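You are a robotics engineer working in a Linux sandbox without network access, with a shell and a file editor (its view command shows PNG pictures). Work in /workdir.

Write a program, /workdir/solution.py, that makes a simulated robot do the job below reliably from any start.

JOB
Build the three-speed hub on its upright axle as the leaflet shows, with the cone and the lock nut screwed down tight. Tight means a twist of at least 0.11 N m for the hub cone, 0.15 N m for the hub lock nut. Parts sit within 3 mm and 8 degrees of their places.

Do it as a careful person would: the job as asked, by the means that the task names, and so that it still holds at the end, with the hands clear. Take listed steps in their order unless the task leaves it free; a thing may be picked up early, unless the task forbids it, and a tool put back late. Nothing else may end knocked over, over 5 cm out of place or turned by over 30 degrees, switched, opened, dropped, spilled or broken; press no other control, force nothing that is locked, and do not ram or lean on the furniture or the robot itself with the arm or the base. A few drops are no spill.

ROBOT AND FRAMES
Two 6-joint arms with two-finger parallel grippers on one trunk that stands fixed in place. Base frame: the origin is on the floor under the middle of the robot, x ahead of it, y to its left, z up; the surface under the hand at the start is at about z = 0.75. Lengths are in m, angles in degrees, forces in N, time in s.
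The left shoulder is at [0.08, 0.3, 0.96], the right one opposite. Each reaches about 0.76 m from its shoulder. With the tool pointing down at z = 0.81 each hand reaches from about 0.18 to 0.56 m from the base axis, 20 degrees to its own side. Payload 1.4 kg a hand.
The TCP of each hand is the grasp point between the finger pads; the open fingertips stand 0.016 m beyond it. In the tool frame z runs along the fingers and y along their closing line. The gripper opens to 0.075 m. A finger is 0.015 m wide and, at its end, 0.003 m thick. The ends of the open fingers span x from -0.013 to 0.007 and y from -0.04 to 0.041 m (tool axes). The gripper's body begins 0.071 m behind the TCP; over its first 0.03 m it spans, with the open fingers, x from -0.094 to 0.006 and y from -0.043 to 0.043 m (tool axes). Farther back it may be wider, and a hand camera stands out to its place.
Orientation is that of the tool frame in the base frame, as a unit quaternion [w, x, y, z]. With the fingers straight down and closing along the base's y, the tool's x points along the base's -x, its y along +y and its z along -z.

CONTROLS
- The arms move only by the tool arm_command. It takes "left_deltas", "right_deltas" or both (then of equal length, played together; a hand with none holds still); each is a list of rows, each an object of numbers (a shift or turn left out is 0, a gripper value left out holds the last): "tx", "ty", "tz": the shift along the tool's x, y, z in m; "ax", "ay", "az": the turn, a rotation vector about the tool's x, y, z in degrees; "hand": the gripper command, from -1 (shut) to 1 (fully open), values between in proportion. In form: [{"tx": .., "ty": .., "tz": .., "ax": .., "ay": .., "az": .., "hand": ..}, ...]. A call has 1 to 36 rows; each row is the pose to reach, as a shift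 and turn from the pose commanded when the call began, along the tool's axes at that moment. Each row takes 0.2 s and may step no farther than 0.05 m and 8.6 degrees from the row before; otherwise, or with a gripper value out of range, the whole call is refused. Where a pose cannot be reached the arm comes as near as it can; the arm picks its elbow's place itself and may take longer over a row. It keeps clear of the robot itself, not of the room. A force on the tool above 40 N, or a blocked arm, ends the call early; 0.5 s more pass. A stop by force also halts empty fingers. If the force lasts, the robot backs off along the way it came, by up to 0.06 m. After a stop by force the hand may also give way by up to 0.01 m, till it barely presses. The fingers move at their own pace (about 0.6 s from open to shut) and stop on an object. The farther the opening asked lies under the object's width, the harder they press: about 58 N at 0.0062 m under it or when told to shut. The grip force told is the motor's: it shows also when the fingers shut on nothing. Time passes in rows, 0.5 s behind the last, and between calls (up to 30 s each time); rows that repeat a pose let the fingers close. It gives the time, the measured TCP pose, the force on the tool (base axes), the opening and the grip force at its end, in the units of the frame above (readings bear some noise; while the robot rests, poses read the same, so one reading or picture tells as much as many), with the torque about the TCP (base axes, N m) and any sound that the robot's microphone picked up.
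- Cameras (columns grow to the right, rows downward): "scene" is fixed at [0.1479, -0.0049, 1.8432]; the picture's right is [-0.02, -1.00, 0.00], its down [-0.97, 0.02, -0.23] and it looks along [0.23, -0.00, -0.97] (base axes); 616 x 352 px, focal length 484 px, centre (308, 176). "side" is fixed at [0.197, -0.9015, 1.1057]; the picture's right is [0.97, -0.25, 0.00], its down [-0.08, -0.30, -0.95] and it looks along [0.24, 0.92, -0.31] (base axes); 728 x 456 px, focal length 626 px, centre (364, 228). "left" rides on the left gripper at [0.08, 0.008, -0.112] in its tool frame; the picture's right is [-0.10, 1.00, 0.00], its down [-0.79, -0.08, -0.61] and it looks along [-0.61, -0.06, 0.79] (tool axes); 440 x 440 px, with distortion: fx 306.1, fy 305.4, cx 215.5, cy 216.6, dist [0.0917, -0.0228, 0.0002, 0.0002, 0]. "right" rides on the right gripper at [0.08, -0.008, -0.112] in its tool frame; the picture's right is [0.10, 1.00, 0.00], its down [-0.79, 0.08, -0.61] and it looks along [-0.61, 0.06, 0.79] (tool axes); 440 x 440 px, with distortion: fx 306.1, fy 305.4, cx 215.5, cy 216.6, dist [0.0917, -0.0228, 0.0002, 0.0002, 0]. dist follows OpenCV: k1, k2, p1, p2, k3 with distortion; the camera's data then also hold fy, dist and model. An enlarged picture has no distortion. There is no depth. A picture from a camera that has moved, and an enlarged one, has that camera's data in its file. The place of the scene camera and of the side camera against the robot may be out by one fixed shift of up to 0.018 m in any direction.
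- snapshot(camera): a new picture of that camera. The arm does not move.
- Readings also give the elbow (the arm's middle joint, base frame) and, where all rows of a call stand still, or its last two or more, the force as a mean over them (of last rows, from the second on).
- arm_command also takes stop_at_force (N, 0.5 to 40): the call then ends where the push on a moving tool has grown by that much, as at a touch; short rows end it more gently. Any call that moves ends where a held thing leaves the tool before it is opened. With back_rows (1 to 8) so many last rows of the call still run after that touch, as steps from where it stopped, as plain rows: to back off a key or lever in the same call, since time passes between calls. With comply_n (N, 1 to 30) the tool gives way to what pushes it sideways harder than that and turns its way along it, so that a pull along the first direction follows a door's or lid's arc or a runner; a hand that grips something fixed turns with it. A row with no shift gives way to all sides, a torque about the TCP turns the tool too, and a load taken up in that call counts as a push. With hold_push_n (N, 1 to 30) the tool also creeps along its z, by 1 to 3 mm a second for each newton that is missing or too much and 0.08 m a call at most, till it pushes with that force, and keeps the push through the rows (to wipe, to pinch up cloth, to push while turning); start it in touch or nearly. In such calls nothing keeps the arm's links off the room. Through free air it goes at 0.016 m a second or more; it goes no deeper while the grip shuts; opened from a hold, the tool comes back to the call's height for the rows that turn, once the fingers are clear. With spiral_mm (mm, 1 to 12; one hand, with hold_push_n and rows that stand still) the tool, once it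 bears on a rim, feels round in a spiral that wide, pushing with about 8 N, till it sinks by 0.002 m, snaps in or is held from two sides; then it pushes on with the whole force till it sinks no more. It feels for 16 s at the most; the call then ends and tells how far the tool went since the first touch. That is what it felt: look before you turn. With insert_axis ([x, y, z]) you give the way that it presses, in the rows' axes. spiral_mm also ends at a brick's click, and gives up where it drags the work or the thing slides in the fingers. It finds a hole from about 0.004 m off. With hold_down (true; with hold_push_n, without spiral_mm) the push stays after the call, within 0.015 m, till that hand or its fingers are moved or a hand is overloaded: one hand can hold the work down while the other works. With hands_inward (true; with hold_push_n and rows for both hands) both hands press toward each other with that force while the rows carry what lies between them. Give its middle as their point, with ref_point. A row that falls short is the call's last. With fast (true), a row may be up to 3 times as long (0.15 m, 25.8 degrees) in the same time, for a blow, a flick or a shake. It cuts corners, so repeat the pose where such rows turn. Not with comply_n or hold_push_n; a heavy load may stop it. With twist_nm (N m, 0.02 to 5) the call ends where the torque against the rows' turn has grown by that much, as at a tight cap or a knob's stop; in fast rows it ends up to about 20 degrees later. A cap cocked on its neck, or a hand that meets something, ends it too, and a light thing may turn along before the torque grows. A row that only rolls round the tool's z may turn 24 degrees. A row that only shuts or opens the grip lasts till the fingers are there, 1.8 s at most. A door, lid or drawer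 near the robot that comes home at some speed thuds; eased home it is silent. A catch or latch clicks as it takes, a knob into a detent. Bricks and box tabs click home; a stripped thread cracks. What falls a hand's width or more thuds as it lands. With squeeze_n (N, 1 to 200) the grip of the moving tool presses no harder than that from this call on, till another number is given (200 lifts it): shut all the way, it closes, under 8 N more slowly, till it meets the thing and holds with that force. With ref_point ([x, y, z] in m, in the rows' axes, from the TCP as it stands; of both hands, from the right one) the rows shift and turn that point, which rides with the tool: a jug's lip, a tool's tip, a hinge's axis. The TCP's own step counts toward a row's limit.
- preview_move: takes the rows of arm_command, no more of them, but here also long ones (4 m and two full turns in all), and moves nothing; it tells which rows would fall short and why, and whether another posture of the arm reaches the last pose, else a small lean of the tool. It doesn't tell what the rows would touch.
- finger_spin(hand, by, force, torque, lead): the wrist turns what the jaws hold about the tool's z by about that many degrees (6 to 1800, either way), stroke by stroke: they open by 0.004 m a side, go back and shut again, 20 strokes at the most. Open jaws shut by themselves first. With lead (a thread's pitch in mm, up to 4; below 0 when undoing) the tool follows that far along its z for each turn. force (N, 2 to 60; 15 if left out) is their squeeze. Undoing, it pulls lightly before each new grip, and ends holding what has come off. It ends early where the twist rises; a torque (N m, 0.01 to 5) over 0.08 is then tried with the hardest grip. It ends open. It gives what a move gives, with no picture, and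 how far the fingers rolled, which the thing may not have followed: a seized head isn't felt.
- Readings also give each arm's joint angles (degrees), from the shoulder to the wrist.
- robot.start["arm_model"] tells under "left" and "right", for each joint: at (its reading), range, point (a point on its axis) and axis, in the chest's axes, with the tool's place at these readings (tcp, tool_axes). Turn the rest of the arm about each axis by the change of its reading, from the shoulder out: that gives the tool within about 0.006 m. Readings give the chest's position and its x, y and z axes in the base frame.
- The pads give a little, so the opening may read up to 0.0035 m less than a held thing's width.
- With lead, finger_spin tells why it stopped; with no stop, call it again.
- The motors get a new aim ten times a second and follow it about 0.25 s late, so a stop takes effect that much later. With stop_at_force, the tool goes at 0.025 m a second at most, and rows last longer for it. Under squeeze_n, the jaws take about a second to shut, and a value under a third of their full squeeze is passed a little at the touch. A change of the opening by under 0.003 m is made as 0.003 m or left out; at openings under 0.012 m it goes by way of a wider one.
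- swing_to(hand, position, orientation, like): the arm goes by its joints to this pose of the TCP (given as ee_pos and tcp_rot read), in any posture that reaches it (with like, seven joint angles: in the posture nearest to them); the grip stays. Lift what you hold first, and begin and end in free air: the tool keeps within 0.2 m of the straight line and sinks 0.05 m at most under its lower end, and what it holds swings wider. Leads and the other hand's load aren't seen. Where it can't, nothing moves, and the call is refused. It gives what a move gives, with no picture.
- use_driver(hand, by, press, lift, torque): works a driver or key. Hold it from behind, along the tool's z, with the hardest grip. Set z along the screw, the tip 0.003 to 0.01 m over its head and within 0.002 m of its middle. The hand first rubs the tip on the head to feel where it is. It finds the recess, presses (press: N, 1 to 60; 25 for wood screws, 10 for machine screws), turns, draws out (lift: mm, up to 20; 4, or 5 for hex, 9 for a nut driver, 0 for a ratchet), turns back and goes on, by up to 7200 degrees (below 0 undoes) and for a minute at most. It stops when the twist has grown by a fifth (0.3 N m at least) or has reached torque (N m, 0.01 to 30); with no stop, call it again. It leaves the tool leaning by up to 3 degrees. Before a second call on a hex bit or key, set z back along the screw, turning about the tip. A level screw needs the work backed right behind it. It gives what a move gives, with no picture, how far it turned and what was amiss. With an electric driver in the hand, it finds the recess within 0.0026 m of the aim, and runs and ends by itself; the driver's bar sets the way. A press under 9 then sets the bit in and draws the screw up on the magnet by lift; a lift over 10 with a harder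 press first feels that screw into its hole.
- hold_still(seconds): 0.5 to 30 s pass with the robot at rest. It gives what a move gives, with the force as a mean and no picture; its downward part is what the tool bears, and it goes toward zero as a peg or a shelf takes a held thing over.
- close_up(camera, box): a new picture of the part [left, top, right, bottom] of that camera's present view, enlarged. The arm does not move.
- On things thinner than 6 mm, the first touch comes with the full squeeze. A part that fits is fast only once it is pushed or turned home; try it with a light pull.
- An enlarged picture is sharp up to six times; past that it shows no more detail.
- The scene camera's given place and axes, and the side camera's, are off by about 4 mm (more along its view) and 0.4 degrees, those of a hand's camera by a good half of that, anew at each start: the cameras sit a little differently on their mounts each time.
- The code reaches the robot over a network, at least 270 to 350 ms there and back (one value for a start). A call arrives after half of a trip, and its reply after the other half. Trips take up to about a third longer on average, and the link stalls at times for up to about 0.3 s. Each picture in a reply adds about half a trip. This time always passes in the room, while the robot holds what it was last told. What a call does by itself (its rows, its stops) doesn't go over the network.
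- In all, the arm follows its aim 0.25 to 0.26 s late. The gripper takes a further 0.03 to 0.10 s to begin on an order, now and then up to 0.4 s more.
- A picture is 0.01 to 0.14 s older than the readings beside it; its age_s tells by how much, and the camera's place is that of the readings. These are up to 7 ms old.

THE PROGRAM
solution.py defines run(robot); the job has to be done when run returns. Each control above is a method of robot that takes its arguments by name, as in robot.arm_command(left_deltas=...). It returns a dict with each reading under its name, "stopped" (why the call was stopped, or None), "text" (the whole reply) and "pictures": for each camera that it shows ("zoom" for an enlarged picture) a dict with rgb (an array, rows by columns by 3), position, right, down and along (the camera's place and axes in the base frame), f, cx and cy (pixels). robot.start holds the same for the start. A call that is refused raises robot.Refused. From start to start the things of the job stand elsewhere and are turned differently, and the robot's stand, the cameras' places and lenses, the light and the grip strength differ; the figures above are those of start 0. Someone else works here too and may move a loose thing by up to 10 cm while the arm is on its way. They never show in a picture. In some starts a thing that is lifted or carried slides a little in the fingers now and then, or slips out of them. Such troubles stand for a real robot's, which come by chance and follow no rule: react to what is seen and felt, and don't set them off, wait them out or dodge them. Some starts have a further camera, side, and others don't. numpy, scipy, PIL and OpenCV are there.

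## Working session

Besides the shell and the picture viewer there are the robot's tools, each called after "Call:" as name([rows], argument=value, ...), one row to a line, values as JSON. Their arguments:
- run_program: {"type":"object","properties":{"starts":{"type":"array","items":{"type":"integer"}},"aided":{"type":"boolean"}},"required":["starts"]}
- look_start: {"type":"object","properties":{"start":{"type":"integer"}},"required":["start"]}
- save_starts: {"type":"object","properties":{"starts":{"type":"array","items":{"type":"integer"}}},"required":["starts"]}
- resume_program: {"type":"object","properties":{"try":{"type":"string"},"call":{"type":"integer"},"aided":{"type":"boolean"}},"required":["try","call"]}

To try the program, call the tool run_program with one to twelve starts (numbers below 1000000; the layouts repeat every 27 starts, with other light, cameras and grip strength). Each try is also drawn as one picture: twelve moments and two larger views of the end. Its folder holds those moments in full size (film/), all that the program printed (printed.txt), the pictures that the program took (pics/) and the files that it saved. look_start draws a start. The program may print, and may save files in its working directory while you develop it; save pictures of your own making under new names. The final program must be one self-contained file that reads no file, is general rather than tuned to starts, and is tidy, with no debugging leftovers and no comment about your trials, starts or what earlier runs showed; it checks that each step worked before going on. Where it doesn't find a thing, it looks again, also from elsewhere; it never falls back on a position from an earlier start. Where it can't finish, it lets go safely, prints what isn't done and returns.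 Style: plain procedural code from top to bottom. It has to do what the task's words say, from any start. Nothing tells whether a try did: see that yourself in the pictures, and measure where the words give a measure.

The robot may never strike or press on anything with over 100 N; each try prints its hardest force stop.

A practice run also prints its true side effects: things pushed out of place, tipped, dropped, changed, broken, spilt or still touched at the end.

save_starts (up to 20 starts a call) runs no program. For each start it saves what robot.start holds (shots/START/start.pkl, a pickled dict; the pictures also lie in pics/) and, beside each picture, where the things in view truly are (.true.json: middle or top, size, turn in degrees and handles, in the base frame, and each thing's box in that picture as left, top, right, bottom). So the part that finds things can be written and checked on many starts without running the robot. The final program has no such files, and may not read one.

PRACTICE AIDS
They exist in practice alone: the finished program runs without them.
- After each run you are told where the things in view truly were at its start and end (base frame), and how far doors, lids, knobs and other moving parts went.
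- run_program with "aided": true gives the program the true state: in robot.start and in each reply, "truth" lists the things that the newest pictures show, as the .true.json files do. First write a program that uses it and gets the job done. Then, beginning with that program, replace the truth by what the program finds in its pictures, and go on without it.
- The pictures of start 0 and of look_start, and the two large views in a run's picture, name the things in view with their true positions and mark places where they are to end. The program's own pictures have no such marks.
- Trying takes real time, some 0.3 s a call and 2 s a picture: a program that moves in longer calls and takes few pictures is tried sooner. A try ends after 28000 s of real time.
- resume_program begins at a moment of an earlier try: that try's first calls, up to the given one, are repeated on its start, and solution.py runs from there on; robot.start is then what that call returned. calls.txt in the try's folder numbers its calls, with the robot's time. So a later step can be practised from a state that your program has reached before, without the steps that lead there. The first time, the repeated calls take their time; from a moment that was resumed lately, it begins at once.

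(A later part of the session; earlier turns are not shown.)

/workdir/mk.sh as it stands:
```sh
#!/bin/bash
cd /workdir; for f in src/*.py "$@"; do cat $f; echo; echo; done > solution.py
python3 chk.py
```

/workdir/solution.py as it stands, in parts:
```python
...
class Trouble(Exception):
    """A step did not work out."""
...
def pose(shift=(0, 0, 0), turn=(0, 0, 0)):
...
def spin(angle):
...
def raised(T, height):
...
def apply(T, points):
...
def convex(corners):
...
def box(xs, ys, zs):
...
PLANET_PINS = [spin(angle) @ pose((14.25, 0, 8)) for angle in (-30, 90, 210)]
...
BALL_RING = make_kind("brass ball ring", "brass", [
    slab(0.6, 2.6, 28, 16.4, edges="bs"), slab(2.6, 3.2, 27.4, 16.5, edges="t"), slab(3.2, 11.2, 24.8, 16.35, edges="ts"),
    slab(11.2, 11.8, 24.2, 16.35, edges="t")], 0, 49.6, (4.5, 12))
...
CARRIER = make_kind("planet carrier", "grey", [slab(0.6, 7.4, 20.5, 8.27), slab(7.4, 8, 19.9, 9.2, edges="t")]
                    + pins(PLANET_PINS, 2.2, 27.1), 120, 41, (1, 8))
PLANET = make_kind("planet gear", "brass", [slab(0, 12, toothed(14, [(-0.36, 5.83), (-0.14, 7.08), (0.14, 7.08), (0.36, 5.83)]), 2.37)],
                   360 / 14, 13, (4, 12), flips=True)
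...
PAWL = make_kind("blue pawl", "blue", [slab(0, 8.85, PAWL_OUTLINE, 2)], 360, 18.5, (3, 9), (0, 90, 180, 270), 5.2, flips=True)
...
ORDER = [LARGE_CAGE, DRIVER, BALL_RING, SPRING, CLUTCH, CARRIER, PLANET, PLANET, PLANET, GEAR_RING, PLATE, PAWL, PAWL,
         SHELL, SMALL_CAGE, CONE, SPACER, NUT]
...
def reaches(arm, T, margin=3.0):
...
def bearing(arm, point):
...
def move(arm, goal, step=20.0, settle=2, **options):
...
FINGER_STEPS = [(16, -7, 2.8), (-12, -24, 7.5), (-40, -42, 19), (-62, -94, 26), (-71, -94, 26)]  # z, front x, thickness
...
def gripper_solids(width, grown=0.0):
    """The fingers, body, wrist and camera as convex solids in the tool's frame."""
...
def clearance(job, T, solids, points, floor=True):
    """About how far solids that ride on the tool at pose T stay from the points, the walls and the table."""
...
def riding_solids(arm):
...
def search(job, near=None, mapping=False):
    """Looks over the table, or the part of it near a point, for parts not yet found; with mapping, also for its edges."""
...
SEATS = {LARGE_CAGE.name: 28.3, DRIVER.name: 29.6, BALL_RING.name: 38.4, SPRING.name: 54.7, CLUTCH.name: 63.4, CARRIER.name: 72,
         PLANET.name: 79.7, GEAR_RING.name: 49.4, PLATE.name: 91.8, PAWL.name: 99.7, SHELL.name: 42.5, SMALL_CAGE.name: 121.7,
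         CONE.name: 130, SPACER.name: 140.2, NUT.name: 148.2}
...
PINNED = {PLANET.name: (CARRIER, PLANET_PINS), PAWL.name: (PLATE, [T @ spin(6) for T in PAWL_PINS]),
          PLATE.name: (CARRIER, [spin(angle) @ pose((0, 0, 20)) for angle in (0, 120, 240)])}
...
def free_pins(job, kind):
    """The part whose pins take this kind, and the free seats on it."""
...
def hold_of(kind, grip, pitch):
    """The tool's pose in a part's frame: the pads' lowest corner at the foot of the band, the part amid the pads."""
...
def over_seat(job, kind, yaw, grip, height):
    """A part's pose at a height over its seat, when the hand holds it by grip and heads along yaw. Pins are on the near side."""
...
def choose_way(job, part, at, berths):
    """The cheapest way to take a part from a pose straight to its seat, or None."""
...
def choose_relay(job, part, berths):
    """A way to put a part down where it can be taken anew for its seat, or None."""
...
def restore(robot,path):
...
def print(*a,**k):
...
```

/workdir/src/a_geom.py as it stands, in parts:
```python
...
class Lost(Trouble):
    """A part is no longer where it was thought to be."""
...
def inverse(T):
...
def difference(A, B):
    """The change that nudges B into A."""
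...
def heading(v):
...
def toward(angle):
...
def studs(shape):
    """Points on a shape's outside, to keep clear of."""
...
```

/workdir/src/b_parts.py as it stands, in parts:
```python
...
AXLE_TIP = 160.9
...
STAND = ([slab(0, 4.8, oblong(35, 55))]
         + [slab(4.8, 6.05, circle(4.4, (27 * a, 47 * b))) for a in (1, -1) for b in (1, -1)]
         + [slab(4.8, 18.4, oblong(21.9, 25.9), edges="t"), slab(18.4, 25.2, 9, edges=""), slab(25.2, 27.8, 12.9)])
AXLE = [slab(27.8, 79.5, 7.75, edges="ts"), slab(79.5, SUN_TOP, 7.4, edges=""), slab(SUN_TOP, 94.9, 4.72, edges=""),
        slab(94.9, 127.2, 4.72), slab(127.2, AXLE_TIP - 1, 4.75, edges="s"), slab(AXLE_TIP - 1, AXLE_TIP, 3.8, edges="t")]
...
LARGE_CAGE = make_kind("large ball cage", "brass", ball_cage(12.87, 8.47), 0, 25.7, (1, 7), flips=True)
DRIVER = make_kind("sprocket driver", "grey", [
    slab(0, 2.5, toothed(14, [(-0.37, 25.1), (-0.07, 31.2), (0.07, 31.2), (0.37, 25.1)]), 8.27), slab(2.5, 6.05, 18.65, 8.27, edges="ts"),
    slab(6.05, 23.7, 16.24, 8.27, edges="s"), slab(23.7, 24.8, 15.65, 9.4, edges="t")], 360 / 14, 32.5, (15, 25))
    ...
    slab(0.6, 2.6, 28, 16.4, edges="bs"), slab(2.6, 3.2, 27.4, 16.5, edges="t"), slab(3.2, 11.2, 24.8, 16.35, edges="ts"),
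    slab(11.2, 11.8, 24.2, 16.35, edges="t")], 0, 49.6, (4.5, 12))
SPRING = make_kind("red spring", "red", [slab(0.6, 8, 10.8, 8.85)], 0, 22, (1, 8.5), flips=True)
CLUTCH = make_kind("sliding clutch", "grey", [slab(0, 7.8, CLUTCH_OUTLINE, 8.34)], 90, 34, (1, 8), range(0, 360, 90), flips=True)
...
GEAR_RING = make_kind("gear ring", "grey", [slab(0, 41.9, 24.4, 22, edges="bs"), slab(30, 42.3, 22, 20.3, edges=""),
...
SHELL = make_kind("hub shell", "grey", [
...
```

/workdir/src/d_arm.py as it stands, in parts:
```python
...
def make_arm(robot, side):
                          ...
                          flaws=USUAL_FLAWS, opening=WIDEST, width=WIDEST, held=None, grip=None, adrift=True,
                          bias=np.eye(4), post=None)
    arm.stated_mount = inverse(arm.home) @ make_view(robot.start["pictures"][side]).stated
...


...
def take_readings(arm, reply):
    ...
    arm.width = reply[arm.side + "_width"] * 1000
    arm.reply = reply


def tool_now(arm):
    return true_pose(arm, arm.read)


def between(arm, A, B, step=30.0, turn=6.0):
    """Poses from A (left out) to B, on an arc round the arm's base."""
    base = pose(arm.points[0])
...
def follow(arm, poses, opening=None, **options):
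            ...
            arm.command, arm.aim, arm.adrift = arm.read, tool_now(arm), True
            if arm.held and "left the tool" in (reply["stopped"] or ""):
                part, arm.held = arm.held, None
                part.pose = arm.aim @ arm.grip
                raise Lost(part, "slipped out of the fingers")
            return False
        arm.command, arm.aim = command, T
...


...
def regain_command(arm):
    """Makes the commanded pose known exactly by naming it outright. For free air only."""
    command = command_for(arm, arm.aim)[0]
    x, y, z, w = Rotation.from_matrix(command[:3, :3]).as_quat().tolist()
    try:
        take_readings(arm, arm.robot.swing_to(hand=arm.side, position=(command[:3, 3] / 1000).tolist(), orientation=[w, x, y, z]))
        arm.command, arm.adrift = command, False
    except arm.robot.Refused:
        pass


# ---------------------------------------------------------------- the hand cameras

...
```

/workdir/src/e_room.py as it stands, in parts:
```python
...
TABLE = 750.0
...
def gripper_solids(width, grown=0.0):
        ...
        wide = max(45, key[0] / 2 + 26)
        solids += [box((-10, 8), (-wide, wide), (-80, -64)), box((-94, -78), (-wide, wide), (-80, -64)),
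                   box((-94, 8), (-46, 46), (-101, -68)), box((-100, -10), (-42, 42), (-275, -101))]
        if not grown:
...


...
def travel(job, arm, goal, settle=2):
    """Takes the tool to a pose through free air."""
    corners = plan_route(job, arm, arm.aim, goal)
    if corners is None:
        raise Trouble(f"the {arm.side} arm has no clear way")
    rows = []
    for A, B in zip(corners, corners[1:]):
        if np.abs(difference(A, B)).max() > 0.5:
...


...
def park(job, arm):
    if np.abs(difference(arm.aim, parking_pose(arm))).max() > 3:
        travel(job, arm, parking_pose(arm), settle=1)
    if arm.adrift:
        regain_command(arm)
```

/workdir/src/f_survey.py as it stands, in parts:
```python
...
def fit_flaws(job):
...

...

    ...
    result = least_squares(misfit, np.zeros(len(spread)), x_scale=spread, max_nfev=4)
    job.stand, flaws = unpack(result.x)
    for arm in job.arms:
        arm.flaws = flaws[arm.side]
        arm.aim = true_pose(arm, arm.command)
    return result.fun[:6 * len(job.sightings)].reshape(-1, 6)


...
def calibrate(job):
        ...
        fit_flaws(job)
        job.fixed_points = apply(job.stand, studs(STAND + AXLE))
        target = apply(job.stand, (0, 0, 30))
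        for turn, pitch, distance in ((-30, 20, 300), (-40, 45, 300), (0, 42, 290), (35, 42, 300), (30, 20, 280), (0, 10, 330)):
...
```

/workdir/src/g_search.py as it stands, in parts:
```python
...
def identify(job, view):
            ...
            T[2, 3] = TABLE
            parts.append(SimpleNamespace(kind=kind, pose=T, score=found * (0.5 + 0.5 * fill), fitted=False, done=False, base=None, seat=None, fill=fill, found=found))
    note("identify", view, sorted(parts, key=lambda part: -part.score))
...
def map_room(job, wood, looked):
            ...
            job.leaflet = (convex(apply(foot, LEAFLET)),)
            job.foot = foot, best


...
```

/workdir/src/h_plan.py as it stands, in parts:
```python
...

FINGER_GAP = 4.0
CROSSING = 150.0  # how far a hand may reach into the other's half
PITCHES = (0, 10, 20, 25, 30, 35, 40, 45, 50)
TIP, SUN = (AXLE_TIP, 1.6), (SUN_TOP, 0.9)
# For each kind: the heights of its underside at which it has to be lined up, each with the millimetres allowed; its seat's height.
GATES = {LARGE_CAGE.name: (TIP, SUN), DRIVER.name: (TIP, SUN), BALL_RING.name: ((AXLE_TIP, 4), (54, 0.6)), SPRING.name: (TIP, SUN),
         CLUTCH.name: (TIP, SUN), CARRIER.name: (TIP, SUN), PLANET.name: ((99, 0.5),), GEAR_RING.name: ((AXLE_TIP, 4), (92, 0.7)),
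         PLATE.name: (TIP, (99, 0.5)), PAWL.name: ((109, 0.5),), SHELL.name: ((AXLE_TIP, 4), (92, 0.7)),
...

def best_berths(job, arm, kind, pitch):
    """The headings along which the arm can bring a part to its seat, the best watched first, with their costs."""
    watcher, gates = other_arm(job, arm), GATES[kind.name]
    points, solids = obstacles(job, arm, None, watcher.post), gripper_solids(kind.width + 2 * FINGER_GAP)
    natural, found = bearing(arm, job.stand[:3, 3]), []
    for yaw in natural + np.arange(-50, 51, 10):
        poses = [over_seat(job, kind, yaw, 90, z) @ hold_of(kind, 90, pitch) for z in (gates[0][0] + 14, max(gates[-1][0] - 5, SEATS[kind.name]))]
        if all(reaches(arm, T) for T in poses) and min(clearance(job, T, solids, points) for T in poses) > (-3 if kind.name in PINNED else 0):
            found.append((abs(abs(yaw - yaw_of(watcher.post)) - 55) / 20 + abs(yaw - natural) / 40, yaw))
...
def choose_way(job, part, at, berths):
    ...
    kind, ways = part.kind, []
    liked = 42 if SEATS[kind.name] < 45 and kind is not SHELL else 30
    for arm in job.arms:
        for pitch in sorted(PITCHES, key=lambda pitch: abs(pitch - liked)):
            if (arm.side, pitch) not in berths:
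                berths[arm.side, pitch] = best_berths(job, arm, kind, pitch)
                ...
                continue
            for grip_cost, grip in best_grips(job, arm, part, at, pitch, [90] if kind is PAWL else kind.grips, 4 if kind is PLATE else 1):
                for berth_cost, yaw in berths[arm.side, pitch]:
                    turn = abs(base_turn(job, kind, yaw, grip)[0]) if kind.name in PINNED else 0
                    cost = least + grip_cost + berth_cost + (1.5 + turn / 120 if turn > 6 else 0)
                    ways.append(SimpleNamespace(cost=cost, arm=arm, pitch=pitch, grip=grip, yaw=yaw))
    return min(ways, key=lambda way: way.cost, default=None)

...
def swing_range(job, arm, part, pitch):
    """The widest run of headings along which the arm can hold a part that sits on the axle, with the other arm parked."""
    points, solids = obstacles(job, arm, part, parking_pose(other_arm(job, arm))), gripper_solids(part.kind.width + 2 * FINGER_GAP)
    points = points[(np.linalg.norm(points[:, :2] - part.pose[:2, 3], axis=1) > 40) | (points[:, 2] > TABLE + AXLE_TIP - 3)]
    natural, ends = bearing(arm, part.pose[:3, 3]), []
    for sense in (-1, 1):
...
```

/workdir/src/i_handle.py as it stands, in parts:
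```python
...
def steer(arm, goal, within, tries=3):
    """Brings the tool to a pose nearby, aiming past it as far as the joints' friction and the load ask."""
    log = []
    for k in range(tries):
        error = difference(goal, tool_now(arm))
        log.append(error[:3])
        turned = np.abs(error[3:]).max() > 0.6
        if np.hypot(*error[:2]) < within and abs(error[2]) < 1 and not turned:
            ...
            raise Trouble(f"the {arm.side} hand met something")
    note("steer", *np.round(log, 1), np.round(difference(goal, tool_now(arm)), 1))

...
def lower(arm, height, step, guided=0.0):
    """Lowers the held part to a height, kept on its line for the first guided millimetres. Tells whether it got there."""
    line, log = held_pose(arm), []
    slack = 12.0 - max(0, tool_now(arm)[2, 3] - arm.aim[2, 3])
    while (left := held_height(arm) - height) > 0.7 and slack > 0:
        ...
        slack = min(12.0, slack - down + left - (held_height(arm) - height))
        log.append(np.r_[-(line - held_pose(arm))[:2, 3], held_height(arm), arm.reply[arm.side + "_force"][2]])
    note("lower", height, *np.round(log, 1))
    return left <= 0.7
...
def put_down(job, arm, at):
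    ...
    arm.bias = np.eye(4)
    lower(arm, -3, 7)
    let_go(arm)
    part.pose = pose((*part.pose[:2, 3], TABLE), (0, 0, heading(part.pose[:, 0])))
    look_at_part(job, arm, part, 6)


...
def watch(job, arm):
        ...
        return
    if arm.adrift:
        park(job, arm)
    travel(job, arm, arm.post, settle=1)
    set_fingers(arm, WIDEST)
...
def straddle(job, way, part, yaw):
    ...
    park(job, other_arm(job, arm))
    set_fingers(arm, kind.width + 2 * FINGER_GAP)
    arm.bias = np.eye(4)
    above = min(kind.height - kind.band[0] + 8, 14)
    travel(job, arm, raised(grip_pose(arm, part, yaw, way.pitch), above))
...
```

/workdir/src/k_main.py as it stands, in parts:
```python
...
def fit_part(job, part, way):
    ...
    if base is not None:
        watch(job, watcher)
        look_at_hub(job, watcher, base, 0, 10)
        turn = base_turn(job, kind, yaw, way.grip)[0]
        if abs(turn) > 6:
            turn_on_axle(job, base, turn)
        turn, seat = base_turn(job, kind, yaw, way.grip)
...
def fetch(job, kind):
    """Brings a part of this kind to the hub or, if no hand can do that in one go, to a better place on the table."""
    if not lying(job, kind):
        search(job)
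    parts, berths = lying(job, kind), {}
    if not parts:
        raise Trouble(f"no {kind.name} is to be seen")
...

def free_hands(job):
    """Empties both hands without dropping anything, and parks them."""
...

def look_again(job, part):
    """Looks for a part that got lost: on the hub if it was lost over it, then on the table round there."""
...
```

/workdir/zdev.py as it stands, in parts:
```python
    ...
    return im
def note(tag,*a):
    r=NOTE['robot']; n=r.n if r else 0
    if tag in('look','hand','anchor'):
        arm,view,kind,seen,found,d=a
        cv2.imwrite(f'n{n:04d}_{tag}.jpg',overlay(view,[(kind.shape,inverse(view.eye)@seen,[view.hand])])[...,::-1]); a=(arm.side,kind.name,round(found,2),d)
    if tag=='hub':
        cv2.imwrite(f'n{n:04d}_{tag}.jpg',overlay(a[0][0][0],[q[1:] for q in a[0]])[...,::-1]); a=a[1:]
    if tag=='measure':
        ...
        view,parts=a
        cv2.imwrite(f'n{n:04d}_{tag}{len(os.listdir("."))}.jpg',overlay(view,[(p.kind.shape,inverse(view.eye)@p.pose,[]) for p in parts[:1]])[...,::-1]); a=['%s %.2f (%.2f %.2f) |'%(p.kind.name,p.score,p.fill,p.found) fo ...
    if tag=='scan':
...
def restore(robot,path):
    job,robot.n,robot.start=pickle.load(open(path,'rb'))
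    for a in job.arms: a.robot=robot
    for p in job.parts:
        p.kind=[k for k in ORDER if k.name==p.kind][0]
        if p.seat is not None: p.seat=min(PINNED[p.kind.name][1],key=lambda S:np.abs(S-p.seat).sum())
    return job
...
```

```bash
cd /workdir && cat t37.py | head -20; cat > t40.py <<'E'
exec(open('solution.py').read())
class R: pass
FINGER_STEPS[3]=(-62,-94,26)
job=restore(R(),'runs/025_start2/cp_0.pkl')
arm=job.arms[1]
hub=[]
def seatpose(kind,n):
    if kind is PLANET: return job.stand@pose((0,0,72))@spin(-150)@PLANET_PINS[(1,2,0)[n]]@pose((0,0,-0.3))
    if kind is PAWL: return job.stand@pose((0,0,91.8))@PINNED[kind.name][1][n]
    if kind is CARRIER: return job.stand@pose((0,0,72))@spin(-150)
    return job.stand@pose((0,0,SEATS[kind.name]))
cnt={}
for kind in ORDER:
    n=cnt.get(kind.name,0); cnt[kind.name]=n+1
    pts=np.concatenate([job.fixed_points]+[apply(T,k.studs) for k,T in hub])
    if not(kind is PLANET and n<2) and not (kind is PAWL and n==0):
      row=[]
      for p in (20,25,30,35,40,45,50):
        def cl(z,w):
            T=over_seat(job,kind,0,90,z)@hold_of(kind,90,p)
            S=gripper_solids(w)+(convex(box((-94,8),(-46,46),(-80,-63))),)
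            return clearance(job,T,S,pts)
        z=170
        while z>SEATS[kind.name] and cl(z-1,kind.width-1.5)>0: z-=1
        z=max(z,SEATS[kind.name])
        row.append('%2d:%+3.0f %4.1f %4.1f|'%(p,z-SEATS[kind.name],min(cl(h,kind.width-1.5) for h in np.arange(z,170,3)),cl(z,kind.width+8)))
      print(kind.name[:9].ljust(9),*row)
    hub.append((kind,seatpose(kind,n)))
for a in job.arms:
  for p in (-15,-20,-25,-30):
    ok=[y for y in range(-180,180,10) if all(reaches(a,over_seat(job,BALL_RING,y,90,z)@hold_of(BALL_RING,90,p)) for z in (175,40))]
    print(a.side,p,round(bearing(a,job.stand[:3,3])),ok)
E
python3 t40.py; cat log.txt
```

```text
exec(open('solution.py').read())
import builtins; print=builtins.print
class R: pass
robot=R(); job=restore(robot,'runs/017_start0/cp_0.pkl'); job.parts=[]; job.walls=TRUNK+(convex(box((-400,2000),(365,2000),(0,2000))),); job.leaflet=(); job.table=np.zeros((2,2)); job.foot=None
t=time.time()
for a in job.arms: a.lookouts=lookouts(a); print(len(a.lookouts),time.time()-t)
for n in (1,3,0):
  D=pickle.load(open(f'runs/010_start{n}/out.pkl','rb')); job.stand=D['stand']; job.leaflet=()
  wood=np.zeros(CELLS.shape[:2],bool); looked=wood.copy()
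  for d in D['survey']:
    view=fat(d); view.arm.grey=D['grey'][view.side]; arm=view.arm
    apart, gripper = against_wood(view)[1], silhouette(view, gripper_solids(arm.width, 2.5)[:-1], inverse(arm.mount)) > 0
    bare, shown = wood_cells(view, apart, gripper); wood|=bare; looked|=shown; t=time.time(); map_room(job,wood,looked)
    print(job.table.ravel(),job.foot and (job.foot[0][:2,3],round(heading(job.foot[0][:,0])),job.foot[1].round(2)),len(odd_patches(job,view,apart,gripper)),round(time.time()-t,2)) if n==1 or d is D['survey'][-1] else 0
  m=np.dstack([wood*150,wood*120+taken_cells(job)*100,(looked&~wood)*200]).astype(np.uint8)[::-1,::-1]
  cv2.imwrite(f'tmp/w{n}.png',cv2.resize(m,None,fx=2,fy=2,interpolation=cv2.INTER_NEAREST)[...,::-1]); print(job.stand[:2,3])
large bal 20:+47  0.5  0.5| 25:+44  0.5  0.5| 30:+40  0.5  0.5| 35:+35  0.5  0.5| 40:+28  0.0  0.0| 45:+20  0.0  0.0| 50:+10  0.2  0.2|
sprocket  20:+31  0.7  0.7| 25:+28  0.9  0.9| 30:+24  0.8  0.8| 35:+19  0.7  0.7| 40:+12  0.1  0.1| 45: +4  0.0  0.0| 50: +0  3.7  3.7|
brass bal 20:+33  0.2  0.2| 25:+30  0.4  0.4| 30:+26  0.3  0.3| 35:+21  0.3  0.3| 40:+15  0.5  0.5| 45: +7  0.4  0.4| 50: +0  2.6  2.6|
red sprin 20:+35  0.7  4.1| 25:+35  0.8  4.1| 30:+35  0.8  4.1| 35:+35  0.7  4.1| 40:+35  0.6  4.1| 45:+35  0.3  4.1| 50:+36  0.6  4.1|
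sliding c 20:+12  0.7  0.7| 25: +9  0.7  0.7| 30: +5  0.6  0.6| 35: +0  1.0  1.0| 40: +0  5.1  5.8| 45: +0  5.1  6.9| 50: +0  5.1  7.0|
planet ca 20: +3  0.7  0.7| 25: +0  0.7  0.7| 30: +0  2.7  4.1| 35: +0  2.7  7.4| 40: +0  2.7  7.4| 45: +0  2.7  7.4| 50: +0  2.7  7.4|
planet ge 20:+31  0.2  3.0| 25: +7  0.1  2.9| 30: +0  0.7  2.4| 35: +0  2.8  2.2| 40: +0  2.6  2.3| 45: +0  2.3  2.6| 50: +0  2.2  2.8|
gear ring 20: +0  3.3  3.8| 25: +0  3.3  6.7| 30: +0  3.3  8.0| 35: +0  3.3  8.0| 40: +0  3.3  8.0| 45: +0  3.3  8.0| 50: +0  3.3  8.0|
pawl plat 20: +0  0.9  1.0| 25: +0  0.6  0.8| 30: +0  0.9  0.8| 35: +0  0.9  0.8| 40: +0  0.8  0.8| 45: +0  0.8  0.7| 50: +0  1.3  1.2|
blue pawl 20: +2  0.4  1.8| 25: +2  0.7  1.8| 30: +1  0.3  1.8| 35: +1  0.7  1.8| 40: +0  0.2  1.8| 45: +0  0.5  1.9| 50: +0  0.6  2.0|
hub shell 20: +0  8.7  9.9| 25: +0  8.1 11.3| 30: +0  8.0 12.2| 35: +0  7.8 12.2| 40: +0  7.7 12.4| 45: +0  7.7 11.9| 50: +0  7.8 12.1|
small bal 20: +0  2.0 -0.8| 25: +0  2.0 -0.6| 30: +0  2.0 -0.7| 35: +0  2.0 -0.6| 40: +0  2.0 -0.6| 45: +0  2.0 -0.7| 50: +0  2.0 -0.8|
hub cone  20: +0  2.9  4.8| 25: +0  3.2  4.3| 30: +0  2.6  4.4| 35: +0  3.3  4.4| 40: +0  2.8  4.3| 45: +0  3.0  4.3| 50: +0  3.3  4.5|
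green spa 20: +1  0.3  2.2| 25: +0  0.2  1.8| 30: +1  0.5  1.8| 35: +1  0.4  1.8| 40: +0  0.4  1.8| 45: +0  0.2  1.8| 50: +1  0.5  2.0|
lock nut  20: +8  0.0  4.3| 25: +8  0.3  4.3| 30: +8  0.4  4.3| 35: +8  0.6  4.3| 40: +8  0.6  4.3| 45: +8  0.6  4.3| 50: +8  0.4  4.3|
right -15 47 [-70, -60, 160]
right -20 47 [-70, -60, 150, 160]
right -25 47 [-70, -60, 150, 160]
right -30 47 [-70, -60, 150, 160]
left -15 -37 [-140, -130, -120, 50, 60, 70, 80]
left -20 -37 [-140, -130, -120, 50, 60, 70, 80]
left -25 -37 [-140, -130, 50, 60, 70, 80, 90]
left -30 -37 [-140, -130, 50, 60, 70, 80, 90]
```

```bash
cd /workdir && sed -i 's/^arm=job.arms\[1\]/arm=job.arms[1]; print(job.fixed_points[-5:].mean(0), apply(job.stand,studs(STAND+AXLE))[-5:].mean(0)); job.fixed_points=apply(job.stand,studs(STAND+AXLE))/; /^for a in job.arms/,$d' t40.py && python3 t40.py; cat log.txt; for n in 1 6; do grep -E "WAY|lower (2[0-9]|3[0-9]|4[0-9]|5[0-9]|6[0-9])" runs/025_start$n/log.txt | head -12 | cut -c1-200; done
```

```text
[397.38  46.84 910.9 ] [392.02  50.37 910.9 ]
large bal 20:+49  0.5  0.5| 25:+46  0.1  0.1| 30:+43  0.4  0.4| 35:+39  0.7  0.7| 40:+33  0.4  0.4| 45:+26  0.5  0.5| 50:+17  0.6  0.6|
sprocket  20:+33  0.7  0.7| 25:+30  0.4  0.4| 30:+27  0.7  0.7| 35:+22  0.1  0.1| 40:+17  0.5  0.5| 45:+10  0.5  0.5| 50: +1  0.5  0.5|
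brass bal 20:+35  0.2  0.2| 25:+33  0.8  0.8| 30:+29  0.2  0.2| 35:+25  0.5  0.5| 40:+19  0.1  0.1| 45:+12  0.1  0.1| 50: +3  0.2  0.2|
red sprin 20:+22  0.7  0.7| 25:+19  0.3  0.3| 30:+16  0.6  0.6| 35:+11  0.0  0.0| 40: +6  0.5  0.5| 45: +0  1.0  0.8| 50: +0  2.3  0.6|
sliding c 20:+14  0.7  0.7| 25:+11  0.2  0.2| 30: +8  0.5  0.5| 35: +4  0.8  0.8| 40: +0  2.3  2.3| 45: +0  5.5  6.9| 50: +0  5.5  7.0|
planet ca 20: +5  0.7  0.7| 25: +2  0.2  0.2| 30: +0  1.4  1.4| 35: +0  2.7  4.9| 40: +0  2.7  7.4| 45: +0  2.7  7.4| 50: +0  2.7  7.4|
planet ge 20: +0  0.9  3.0| 25: +0  0.7  2.6| 30: +0  0.4  2.4| 35: +0  0.2  2.2| 40: +0  0.2  2.3| 45: +0  0.2  2.6| 50: +0  0.2  2.8|
gear ring 20: +0  2.0  2.0| 25: +0  3.3  4.4| 30: +0  3.3  7.1| 35: +0  3.3  8.0| 40: +0  3.3  8.0| 45: +0  3.3  8.0| 50: +0  3.3  8.0|
pawl plat 20: +0  0.9  1.0| 25: +0  0.6  0.8| 30: +0  0.9  0.8| 35: +0  0.9  0.8| 40: +0  0.8  0.8| 45: +0  0.8  0.7| 50: +0  1.3  1.2|
blue pawl 20: +2  0.3  1.8| 25: +2  0.3  1.8| 30: +1  0.3  1.8| 35: +1  0.7  1.8| 40: +0  0.2  1.8| 45: +0  0.5  1.9| 50: +0  0.6  2.0|
hub shell 20: +0  8.7  9.9| 25: +0  8.1 11.3| 30: +0  8.0 12.2| 35: +0  7.8 12.2| 40: +0  7.7 12.4| 45: +0  7.7 11.9| 50: +0  7.8 12.1|
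small bal 20: +0  2.2 -0.8| 25: +0  2.1 -0.6| 30: +0  2.3 -0.7| 35: +0  2.9 -0.6| 40: +0  2.8 -0.6| 45: +0  2.7 -0.7| 50: +0  2.6 -0.8|
hub cone  20: +0  2.9  4.8| 25: +0  3.2  4.3| 30: +0  2.6  4.4| 35: +0  3.3  4.4| 40: +0  2.8  4.3| 45: +0  3.0  4.3| 50: +0  3.3  4.5|
green spa 20: +1  0.3  2.2| 25: +0  0.2  1.8| 30: +1  0.5  1.8| 35: +1  0.4  1.8| 40: +0  0.4  1.8| 45: +0  0.2  1.8| 50: +1  0.5  2.0|
lock nut  20: +0  0.5  2.6| 25: +0  0.8  2.6| 30: +0  0.5  2.6| 35: +0  1.1  2.6| 40: +0  1.0  2.6| 45: +0  0.6  2.6| 50: +0  1.0  2.6|
142 223 WAY large ball cage right 40 90 17.76 1.82
196 293 lower 54.48 [1.8 -0.8 78.4 2.6] [0.6 0.2 66.8 3.6] [1.4 -0.7 57.2 1.2] [1.3 -0.5 55.1 1.6]
204 302 WAY sprocket driver left 40 340 -19.17 1.96
260 372 lower 41.31 [-0.1 -0.4 76.3 -0.9] [-0.5 -0.4 66.4 -1.3] [0.2 -0. 57.1 0.] [0.7 0.2 46.6 0.5] [0.7 -0.2 46.4 2.4] [0.7 -0.2 45.8 5.8] [0.6 -0.2 45.3 8.5]
272 394 WAY brass ball ring left 40 40 -19.17 2.09
298 438 lower 61 [0.8 -0.4 120.1 0.4] [0.6 -0.4 85.5 -0.1] [-0. -0.2 60.6 0.1]
314 453 lower 53.35 [0.8 0.5 57.4 0.8] [2. -1. 56.7 0.9] [2. -2.1 56.5 3.3] [3.1 -2.9 56.7 2.9] [4.6 -4.1 56.7 3.1]
320 462 lower 53.35 [1.1 0.7 54.6 3.3] [1.3 0.3 54.6 5.1] [1.3 0.2 54.5 5.2] [1.4 -0. 54.5 5.5] [1.8 0.3 54.4 6.3]
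344 493 lower 49 [0. -0.2 55.5 -0.2] [-0.3 0.4 53.6 0.8] [-0.5 0.4 53.4 3.4] [-0.1 0.9 52.9 5.5] [-0.2 0.5 52.4 7.9] [1.4 0.1 49.8 6.3] [1.5 0.2 49.8 6.5] [1.6 0.2 49.4 7.5]
346 495 lower 47.44 [0.1 0.1 49.3 8.9] [0.4 0.2 49.2 9.8]
99 142 WAY large ball cage left 40 0 -18.78 1.72
142 198 lower 60.42 [0.2 -0.6 78.3 0.2] [0.3 -0.4 68.1 1.3] [0.4 -0.4 60.4 1.4]
149 205 WAY sprocket driver left 40 290 -18.78 1.73
201 269 lower 48.74 [-0.5 -0.6 75.4 0.3] [0.3 -1. 73.2 6.] [-0.7 -0.9 51.9 0.6] [-0.2 -0.7 51.4 -0.3] [-0.4 -0.9 49.1 -1.]
208 277 WAY brass ball ring left 45 350 -18.78 1.7
235 317 lower 61 [1.7 0.9 121.6 0.1] [0.5 -0.7 86.6 0.4] [-0.4 0.1 61.7 0.9] [-0.1 -0. 59.4 1.1]
242 322 lower 51.2 [1.1 1.1 54.2 1.2] [0.2 -0.7 50.6 -0.2]
242 322 lower 50.64
249 330 WAY red spring left 30 60 -18.78 2.13
301 394 WAY sliding clutch left 30 0 -18.78 3.23
351 456 lower 68.93 [-0.5 -0.9 78.5 3.3] [-0.1 -0.5 67.2 3.]
358 464 WAY planet carrier left 30 330 -18.78 1.43
```

```bash
cd /workdir && cp -r src src_025 && python3 - <<'E'
import re
def sub(f,a,b,n=1):
    s=open('src/'+f).read(); assert s.count(a)>=1,(f,a); open('src/'+f,'w').write(s.replace(a,b) if n==0 else s.replace(a,b,n))
# gripper model, stale points
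sub('e_room.py','''        solids += [box((-10, 8), (-wide, wide), (-80, -64)), box((-94, -78), (-wide, wide), (-80, -64)),
                   box((-94, 8), (-46, 46), (-101, -68)), box((-100, -10), (-42, 42), (-275, -101))]''',
'''        solids += [box((-94, 8), (-wide, wide), (-80, -63)), box((-94, 8), (-46, 46), (-101, -68)), box((-100, -10), (-42, 42), (-275, -101))]''')
sub('f_survey.py','''    job.stand, flaws = unpack(result.x)
''','''    job.stand, flaws = unpack(result.x)
    job.fixed_points = apply(job.stand, studs(STAND + AXLE))
''')
sub('f_survey.py','''    return result.fun[:6 * len(job.sightings)].reshape(-1, 6)
''','')
sub('f_survey.py','''        job.fixed_points = apply(job.stand, studs(STAND + AXLE))
        target''','''        target''')
sub('b_parts.py','0, 49.6, (4.5, 12))','0, 49.6, (6, 12))')
# command resync
sub('d_arm.py','''    """Makes the commanded pose known exactly by naming it outright. For free air only."""
    command = command_for(arm, arm.aim)[0]
    x, y, z, w = Rotation.from_matrix(command[:3, :3]).as_quat().tolist()
    try:
        take_readings(arm, arm.robot.swing_to(hand=arm.side, position=(command[:3, 3] / 1000).tolist(), orientation=[w, x, y, z]))
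''','''    """Makes the commanded pose known exactly by naming it outright. For free air only."""
    command = command_for(arm, arm.aim)[0]
    x, y, z, w = Rotation.from_matrix(command[:3, :3]).as_quat().tolist()
    try:
        take_readings(arm, arm.robot.swing_to(hand=arm.side, position=(command[:3, 3] / 1000).tolist(), orientation=[w, x, y, z],
                                              like=list(arm.reply[arm.side + "_joint angles"])))
''')
sub('d_arm.py','''bias=np.eye(4), post=None)''','''bias=np.eye(4), post=None, reply=robot.start)''')
sub('d_arm.py','''    arm.reply = reply
''','''    arm.reply = reply


def check_load(arm):
    if arm.held and "left the tool" in (arm.reply["stopped"] or ""):
        part, arm.held = arm.held, None
        part.pose = tool_now(arm) @ arm.grip
        raise Lost(part, "slipped out of the fingers")
''')
sub('d_arm.py','''            if arm.held and "left the tool" in (reply["stopped"] or ""):
                part, arm.held = arm.held, None
                part.pose = arm.aim @ arm.grip
                raise Lost(part, "slipped out of the fingers")
''','''            check_load(arm)
''')
sub('d_arm.py','''        arm.command, arm.adrift = command, False
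    except arm.robot.Refused:
        pass
''','''    except arm.robot.Refused:
        return
    arm.command, arm.adrift = (arm.read, True) if arm.reply["stopped"] else (command, False)
    check_load(arm)
''')
sub('e_room.py','''    """Takes the tool to a pose through free air."""
    corners''','''    """Takes the tool to a pose through free air."""
    if arm.adrift or np.linalg.norm(difference(tool_now(arm), arm.aim)[:3]) > 6:
        note("adrift", arm.side, arm.adrift, difference(tool_now(arm), arm.aim))
        arm.aim = tool_now(arm)
        regain_command(arm)
    corners''')
sub('e_room.py','''        travel(job, arm, parking_pose(arm), settle=1)
    if arm.adrift:
        regain_command(arm)
''','''        travel(job, arm, parking_pose(arm), settle=1)
        regain_command(arm)
''')
sub('i_handle.py','''    if arm.adrift:
        park(job, arm)
    travel(job, arm, arm.post, settle=1)''','''    travel(job, arm, arm.post, settle=1)''')
# pitches
sub('h_plan.py','''PITCHES = (0, 10, 20, 25, 30, 35, 40, 45, 50)
''','''PITCHES = (0, 10, 20, 25, 30, 35, 40, 45, 50)
# The least and the best lean of the hand, where it takes more than usual to keep it off the axle.
LEANS = {LARGE_CAGE.name: (35, 45), DRIVER.name: (35, 45), BALL_RING.name: (45, 50), SPRING.name: (30, 43), CLUTCH.name: (30, 40),
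         CARRIER.name: (25, 36), PLANET.name: (35, 40), GEAR_RING.name: (25, 32)}
''')
sub('h_plan.py','''    liked = 42 if SEATS[kind.name] < 45 and kind is not SHELL else 30
    for arm in job.arms:
        for pitch in sorted(PITCHES, key=lambda pitch: abs(pitch - liked)):
''','''    lowest, liked = LEANS.get(kind.name, (20, 30))
    for arm in job.arms:
        for pitch in sorted((pitch for pitch in PITCHES if pitch >= lowest), key=lambda pitch: abs(pitch - liked)):
''')
sub('h_plan.py','''            for grip_cost, grip in best_grips(job, arm, part, at, pitch, [90] if kind is PAWL else kind.grips, 4 if kind is PLATE else 1):
                for berth_cost, yaw in berths[arm.side, pitch]:
                    turn = abs(base_turn(job, kind, yaw, grip)[0]) if kind.name in PINNED else 0
                    cost = least + grip_cost + berth_cost + (1.5 + turn / 120 if turn > 6 else 0)
                    ways.append(SimpleNamespace(cost=cost, arm=arm, pitch=pitch, grip=grip, yaw=yaw))
''','''            grips = [90] if kind is PAWL else kind.grips
            ends = {grip: min((cost + turning_cost(job, kind, yaw, grip), yaw) for cost, yaw in berths[arm.side, pitch]) for grip in grips}
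            for cost, grip in best_grips(job, arm, part, at, pitch, [grip for grip in grips if ends[grip][0] < np.inf], 6 if kind is PLATE else 1):
                ways.append(SimpleNamespace(cost=least + cost + ends[grip][0], arm=arm, pitch=pitch, grip=grip, yaw=ends[grip][1]))
''')
sub('h_plan.py','''def best_berths(''','''def turning_cost(job, kind, yaw, grip):
    """The cost of turning the pins' bearer for a part. For the plate it can't be turned: the gear ring covers it by then."""
    turn = abs(base_turn(job, kind, yaw, grip)[0]) if kind.name in PINNED else 0
    return 0 if turn <= 6 else np.inf if kind is PLATE else 1.5 + turn / 120


def best_berths(''')
sub('h_plan.py','''min(clearance(job, T, solids, points) for T in poses) > (-3 if kind.name in PINNED else 0)''','''min(clearance(job, T, solids, points) for T in poses) > 3''')
sub('h_plan.py','''    points, solids = obstacles(job, arm, None, watcher.post), gripper_solids(kind.width + 2 * FINGER_GAP)
    natural''','''    points, solids = off_hub(job, obstacles(job, arm, None, watcher.post)), gripper_solids(kind.width + 2 * FINGER_GAP)
    natural''')
sub('h_plan.py','''def best_berths(''','''def off_hub(job, points):
    return points[np.linalg.norm(points[:, :2] - job.stand[:2, 3], axis=1) > 40]


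def best_berths(''')
sub('h_plan.py','''gripper_solids(part.kind.width + 2 * FINGER_GAP)
    points = points[(np.linalg.norm(points[:, :2] - part.pose[:2, 3], axis=1) > 40) | (points[:, 2] > TABLE + AXLE_TIP - 3)]
''','''gripper_solids(part.kind.width + 2 * SWING_GAP)
    points = np.r_[off_hub(job, points), apply(job.stand, studs(AXLE[-1:]))]
''')
sub('h_plan.py','''FINGER_GAP = 4.0
''','''FINGER_GAP = 4.0
SWING_GAP = 7.5
''')
sub('i_handle.py','''    set_fingers(arm, kind.width + 2 * FINGER_GAP)
    arm.bias = np.eye(4)
    above''','''    set_fingers(arm, kind.width + 2 * (SWING_GAP if part.base is None or kind is PLATE else FINGER_GAP))
    arm.bias = np.eye(4)
    above''')
sub('i_handle.py','''    set_fingers(arm, kind.width + 2 * FINGER_GAP)
    set_pose(job''','''    set_fingers(arm, kind.width + 2 * SWING_GAP)
    set_pose(job''')
sub('k_main.py','''        if abs(turn) > 6:
''','''        if abs(turn) > 6 and kind is not PLATE:
''')
sub('k_main.py','''    watch(job, watcher)
    travel(job, arm, over_seat(job, kind, yaw, way.grip, GATES[kind.name][0][0] + 12) @ inverse(arm.grip))
''','''    short = pose(-12 * toward(yaw) * (kind in (PLANET, PAWL)))
    travel(job, arm, short @ over_seat(job, kind, yaw, way.grip, GATES[kind.name][0][0] + 12) @ inverse(arm.grip))
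    watch(job, watcher)
''')
sub('k_main.py','''    parts, berths = lying(job, kind), {}
''','''    wanted = sum(other is kind for other in ORDER) - len(fitted(job, kind))
    parts, berths = sorted(lying(job, kind), key=lambda part: -part.score)[:wanted], {}
''')
# notes without variables
sub('i_handle.py','''    log = []
    for k in range(tries):
        error = difference(goal, tool_now(arm))
        log.append(error[:3])
''','''    for _ in range(tries):
        error = difference(goal, tool_now(arm))
        note("+", error[:3].round(1))
''')
sub('i_handle.py','''note("steer", *np.round(log, 1), np.round''','''note("steer", np.round''')
sub('i_handle.py','''    line, log = held_pose(arm), []
''','''    line = held_pose(arm)
''')
sub('i_handle.py','''        log.append(np.r_[-(line - held_pose(arm))[:2, 3], held_height(arm), arm.reply[arm.side + "_force"][2]])
    note("lower", height, *np.round(log, 1))''','''        note("+", np.r_[-(line - held_pose(arm))[:2, 3], held_height(arm), arm.reply[arm.side + "_force"][2]].round(1))
    note("lower", height)''')
sub('g_search.py',', fill=fill, found=found))','))')
sub('g_search.py','''            job.foot = foot, best
''','')
s=open('zdev.py').read()
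s=s.replace("def note(tag,*a):\n","PEND=[]\ndef note(tag,*a):\n    if tag=='+': PEND.append(a[0]); return\n    if tag=='steer': a=(*PEND,*a)\n    if tag=='lower': a=(*a,*PEND)\n    PEND.clear()\n")
s=s.replace("'%s %.2f (%.2f %.2f) |'%(p.kind.name,p.score,p.fill,p.found)","'%s %.2f |'%(p.kind.name,p.score)")
s=s.replace("job.foot and (job.foot[0][:2,3],round(heading(job.foot[0][:,0])),job.foot[1].round(2)),","[l.corners[:4].mean(0).round() for l in job.leaflet],")
s=s.replace("    for a in job.arms: a.robot=robot\n    for p in job.parts:\n        p.kind=[k","    for a in job.arms: a.robot=robot\n    job.fixed_points=apply(job.stand,studs(STAND+AXLE))\n    for p in job.parts:\n        p.kind=[k")
open('zdev.py','w').write(s)
E
grep -n "joint angles" -r runs/025_start2/calls.txt | head -2; python3 -c "
import pickle;j=pickle.load(open('runs/025_start2/cp_1.pkl','rb'));print(j[0].arms[0].reply.keys()); print(j[0].arms[0].reply['right_joint angles'], j[2].keys())"; grep -n swing_to runs/025_start2/calls.txt | head -3
```

```text
dict_keys(['stopped', 'text', 't', 'left_ee_pos', 'left_tcp_rot', 'left_force', 'left_mean force', 'left_ft_torque', 'left_width', 'left_grasp_force', 'left_joint angles', 'left_elbow', 'right_ee_pos', 'right_tcp_rot', 'right_force', 'right_mean force', 'right_ft_torque', 'right_width', 'right_grasp_force', 'right_joint angles', 'right_elbow', "right joints allow a turn about the tool's z of", 'chest position', 'chest axes'])
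[42.0, -16.0, 0.0, 112.0, 54.6, 86.9, -4.3] dict_keys(['stopped', 'text', 't', 'left_ee_pos', 'left_tcp_rot', 'left_force', 'left_ft_torque', 'left_width', 'left_grasp_force', 'left_joint angles', 'left_elbow', 'right_ee_pos', 'right_tcp_rot', 'right_force', 'right_ft_torque', 'right_width', 'right_grasp_force', 'right_joint angles', 'right_elbow', 'chest position', 'chest axes', 'pictures', 'arm_model'])
1:1 1.1 s swing_to
3:3 4.1 s swing_to
660:660 973.5 s swing_to
```

```bash
cd /workdir && python3 - <<'E'
def sub(f,a,b,n=1):
    s=open('src/'+f).read(); assert s.count(a)>=1,(f,a); open('src/'+f,'w').write(s.replace(a,b) if n==0 else s.replace(a,b,n))
s=open('src/k_main.py').read()
a=s.index('def free_hands'); b=s.index('def look_again')
s=s[:a]+'''def back_off(job, arm):
    """Moves the tool a little way up, outward or back, wherever that gives it more room."""
    solids, points = riding_solids(arm), obstacles(job, arm)
    for shift in ((0, 0, 30), (0, 50 * arm.outward, 10), (-40, 0, 10)):
        start = tool_now(arm)
        gaps = [clearance(job, pose(np.multiply(shift, share)) @ start, solids, points) for share in np.linspace(0, 1, 6)]
        if reaches(arm, pose(shift) @ start, 1) and min(gaps) > min(gaps[0], 6) - 1.5:
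            move(arm, pose(shift) @ start, step=8, settle=0)


def free_hand(job, arm):
    """Empties a hand without dropping anything, and parks it."""
    if arm.held:
        set_aside(job, arm)
    elif arm.opening == 0 and arm.width > 3:
        ease(arm)
        set_fingers(arm, arm.width + 2 * FINGER_GAP)
    if arm.aim[2, 3] < TABLE + AXLE_TIP + 20 and reaches(arm, raised(arm.aim, 25), 1):
        move(arm, raised(arm.aim, 25), step=8, settle=0)
    park(job, arm)


def free_hands(job):
    """Frees both hands, the lower one first; one that is hemmed in backs off and waits for the other."""
    waiting = sorted(job.arms, key=lambda arm: arm.aim[2, 3])
    for _ in range(6):
        arm = waiting.pop(0)
        try:
            free_hand(job, arm)
        except Lost:
            raise
        except Trouble:
            back_off(job, arm)
            waiting.append(arm)
        if not waiting:
            return
    raise Trouble("the hands can't get clear")


'''+s[b:]
open('src/k_main.py','w').write(s)
sub('k_main.py','''    if not lying(job, kind):
        search(job)
''','''    if not lying(job, kind) and job.tried.count("search") < 2:
        job.tried.append("search")
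        search(job)
''')
sub('i_handle.py','''    lower(arm, -3, 7)
    let_go(arm)
''','''    lower(arm, -3, 7)
    if held_height(arm) > 6:
        raise Trouble(f"the {part.kind.name} does not get down to the table")
    let_go(arm)
''')
E
./mk.sh zdev.py x8.py; cat > t41.py <<'E'
exec(open('solution.py').read())
import builtins; print=builtins.print
class R: pass
for n in (1,2,6):
  job=restore(R(),f'runs/025_start{n}/cp_0.pkl'); job.tried=[]
  for kind in ORDER:
    t=time.time(); part=lying(job,kind)[0]; b={}
    way=choose_way(job,part,part.pose,b)
    if way is None:
        r=choose_relay(job,part,b); print(' relay',r and (r.arm.side,r.pitch,r.at[:2,3].round()),end=''); part.pose=r.at; way=choose_way(job,part,part.pose,b)
    print(kind.name[:9],way.arm.side[0],way.pitch,way.grip,round(way.yaw),round(way.cost,1),round(time.time()-t,1),end=' | ')
    base,seats=free_pins(job,kind)
    if base is not None:
        turn,seat=base_turn(job,kind,way.yaw,way.grip)
        if abs(turn)>6: set_pose(job,base,base.pose@spin(turn))
        part.base,part.seat=base,seat; part.pose=base.pose@seat
    else: part.pose=over_seat(job,kind,way.yaw,way.grip,SEATS[kind.name])
    part.fitted=True
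  print()
E
python3 t41.py
```

```text
 relay ('left', -10, array([320., -28.]))large bal r 45 90 18 1.6 0.6 | sprocket  l 45 340 -19 1.7 0.3 | brass bal l 50 50 -19 2.1 0.2 | red sprin l 45 0 -19 2.3 0.4 |  relay ('right', 10, array([300.,  -8.]))sliding c r 40 90 18 3.7 0.7 | planet ca l 35 300 -19 1.6 0.4 | planet ge r 40 60 18 5.2 0.8 | planet ge r 40 280 18 5.9 0.5 | planet ge l 40 340 -19 4.6 0.4 | gear ring r 30 60 18 2.0 0.4 | pawl plat r 30 330 38 2.5 0.6 |  relay ('right', 20, array([325., -29.]))blue pawl l 30 90 -19 5.2 0.8 |  relay NoneTraceback (most recent call last):
  File "/workdir/t41.py", line 10, in <module>
    r=choose_relay(job,part,b); print(' relay',r and (r.arm.side,r.pitch,r.at[:2,3].round()),end=''); part.pose=r.at; way=choose_way(job,part,part.pose,b)
                                                                                                                ^^^^
AttributeError: 'NoneType' object has no attribute 'at'
```

```bash
cd /workdir && ls shots | tr '\n' ' '; ls shots/1 shots/1/pics; cat dev.py | head -40; python3 - <<'E'
import json,glob
for n in range(27):
    seen={}
    for f in glob.glob(f'shots/{n}/pics/*.true.json'):
        d=json.load(open(f))
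        if n==1 and 'scene' in f: print(str(d)[:700])
        for t in (d if isinstance(d,list) else d.get('things',[])):
            seen[(t['name'],tuple(round(v,2) for v in (t.get('middle') or t.get('top'))[:2]))]=t
    print(n,len(seen),end='; ')
E
```

```text
0 1 10 11 12 13 14 15 16 17 18 19 2 20 21 22 23 24 25 26 27 28 29 3 30 4 5 6 7 8 9 shots/1:
pics
start.pkl

shots/1/pics:
000_left.json
000_left.png
000_left.true.json
000_right.json
000_right.png
000_right.true.json
000_scene.json
000_scene.png
000_scene.true.json
000_side.json
000_side.png
000_side.true.json
import glob,pickle,sys,json,time
for f in sorted(glob.glob('/workdir/src/*.py')): exec(compile(open(f).read(),f,'exec'))
from mont import mont
np.set_printoptions(precision=2,suppress=True,linewidth=200)
def overlay(view,items,s=2,cols=((255,0,255),(0,255,255),(255,255,0),(0,255,0))):
    im=cv2.resize(view.rgb,None,fx=s,fy=s,interpolation=cv2.INTER_CUBIC)
    for k,(shape,T,scr) in enumerate(items):
        p,d=visible_edges(view,shape,T,scr)
        for u in (to_pixels(view,apply(T,p))+0.5)*s-0.5:
            im[int(round(u[1])),int(round(u[0]))]=cols[k%4]
            if s>=2: im[int(round(u[1]))+1,int(round(u[0]))]=cols[k%4]
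    return im
def loadlog(n): return pickle.load(open(glob.glob(f'/workdir/runs/{n:03d}_*/log.pkl')[0],'rb'))
def zooms(D,tag): return [(e,make_view(e['r']['pictures']['zoom'])) for e in D['log'] if e['name']=='close_up' and e['tag']==tag]
def locate0(view,shape,W,cam=None,reach=40,spread=(8,8,8,3,3,3),screens=()):
    cam=view.stated if cam is None else cam
    T=inverse(cam)@W
    p,d=visible_edges(view,shape,T)
    sh,sc=best_shift(view,*trace(view,T,p,d),reach)
    T=pose(turn=np.degrees([-sh[1]/view.f,sh[0]/view.f,0]))@T
    x,C,f=fit_edges(lambda x:[(view,shape,nudged(T,x),screens)],spread,widths=(8,5,3,1.5,1))
    return nudged(T,x),f[0],C
def refine_dims(build,dims,free,views,poses,widths=(5,3,2,1.5,1,1),prior=1.0,ang=3):
    dims=dict(dims); poses=list(poses); n=len(free)
    for width in widths:
      for it in range(3):
        shape=build(**dims); pert=[build(**{**dims,k:dims[k]+1e-5}) for k in free]
        N=n+6*len(views); H=np.diag(np.r_[[prior**-2]*n,[.01,.01,.01,ang**-2,ang**-2,.1]*len(views)]); g=np.zeros(N); fs=[]
        for i,(v,T) in enumerate(zip(views,poses)):
            eye=inverse(T)[:3,3]; sp=2.137*T[2,3]/v.f
            p,d=edge_points(shape,eye,sp); px=to_pixels(v,apply(T,p))
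            keep=((px>3)&(px<np.array(v.rgb.shape[1::-1])-4)).all(1)&~hidden(shape,p,eye)
            px,nm=trace(v,T,p[keep],d[keep]); off,w=edge_offsets(v,px,nm,width); fs.append(w.mean())
            S=np.zeros((N,keep.sum()))
            for j,s in enumerate(pert):
                pp=edge_points(s,eye,sp)[0]
                if len(pp)==len(p): S[j]=((to_pixels(v,apply(T,pp[keep]))-px)*nm).sum(1)*1e5
            S[np.abs(S)>1e3]=0
            for j in range(6): S[n+6*i+j]=((to_pixels(v,apply(nudged(T,np.eye(6)[j]*1e-3),p[keep]))-px)*nm).sum(1)*1e3
            w=w*0.5/width**2; H+=(S*w)@S.T; g+=(S*w)@offTraceback (most recent call last):
  File "<stdin>", line 8, in <module>
TypeError: 'NoneType' object is not subscriptable
```

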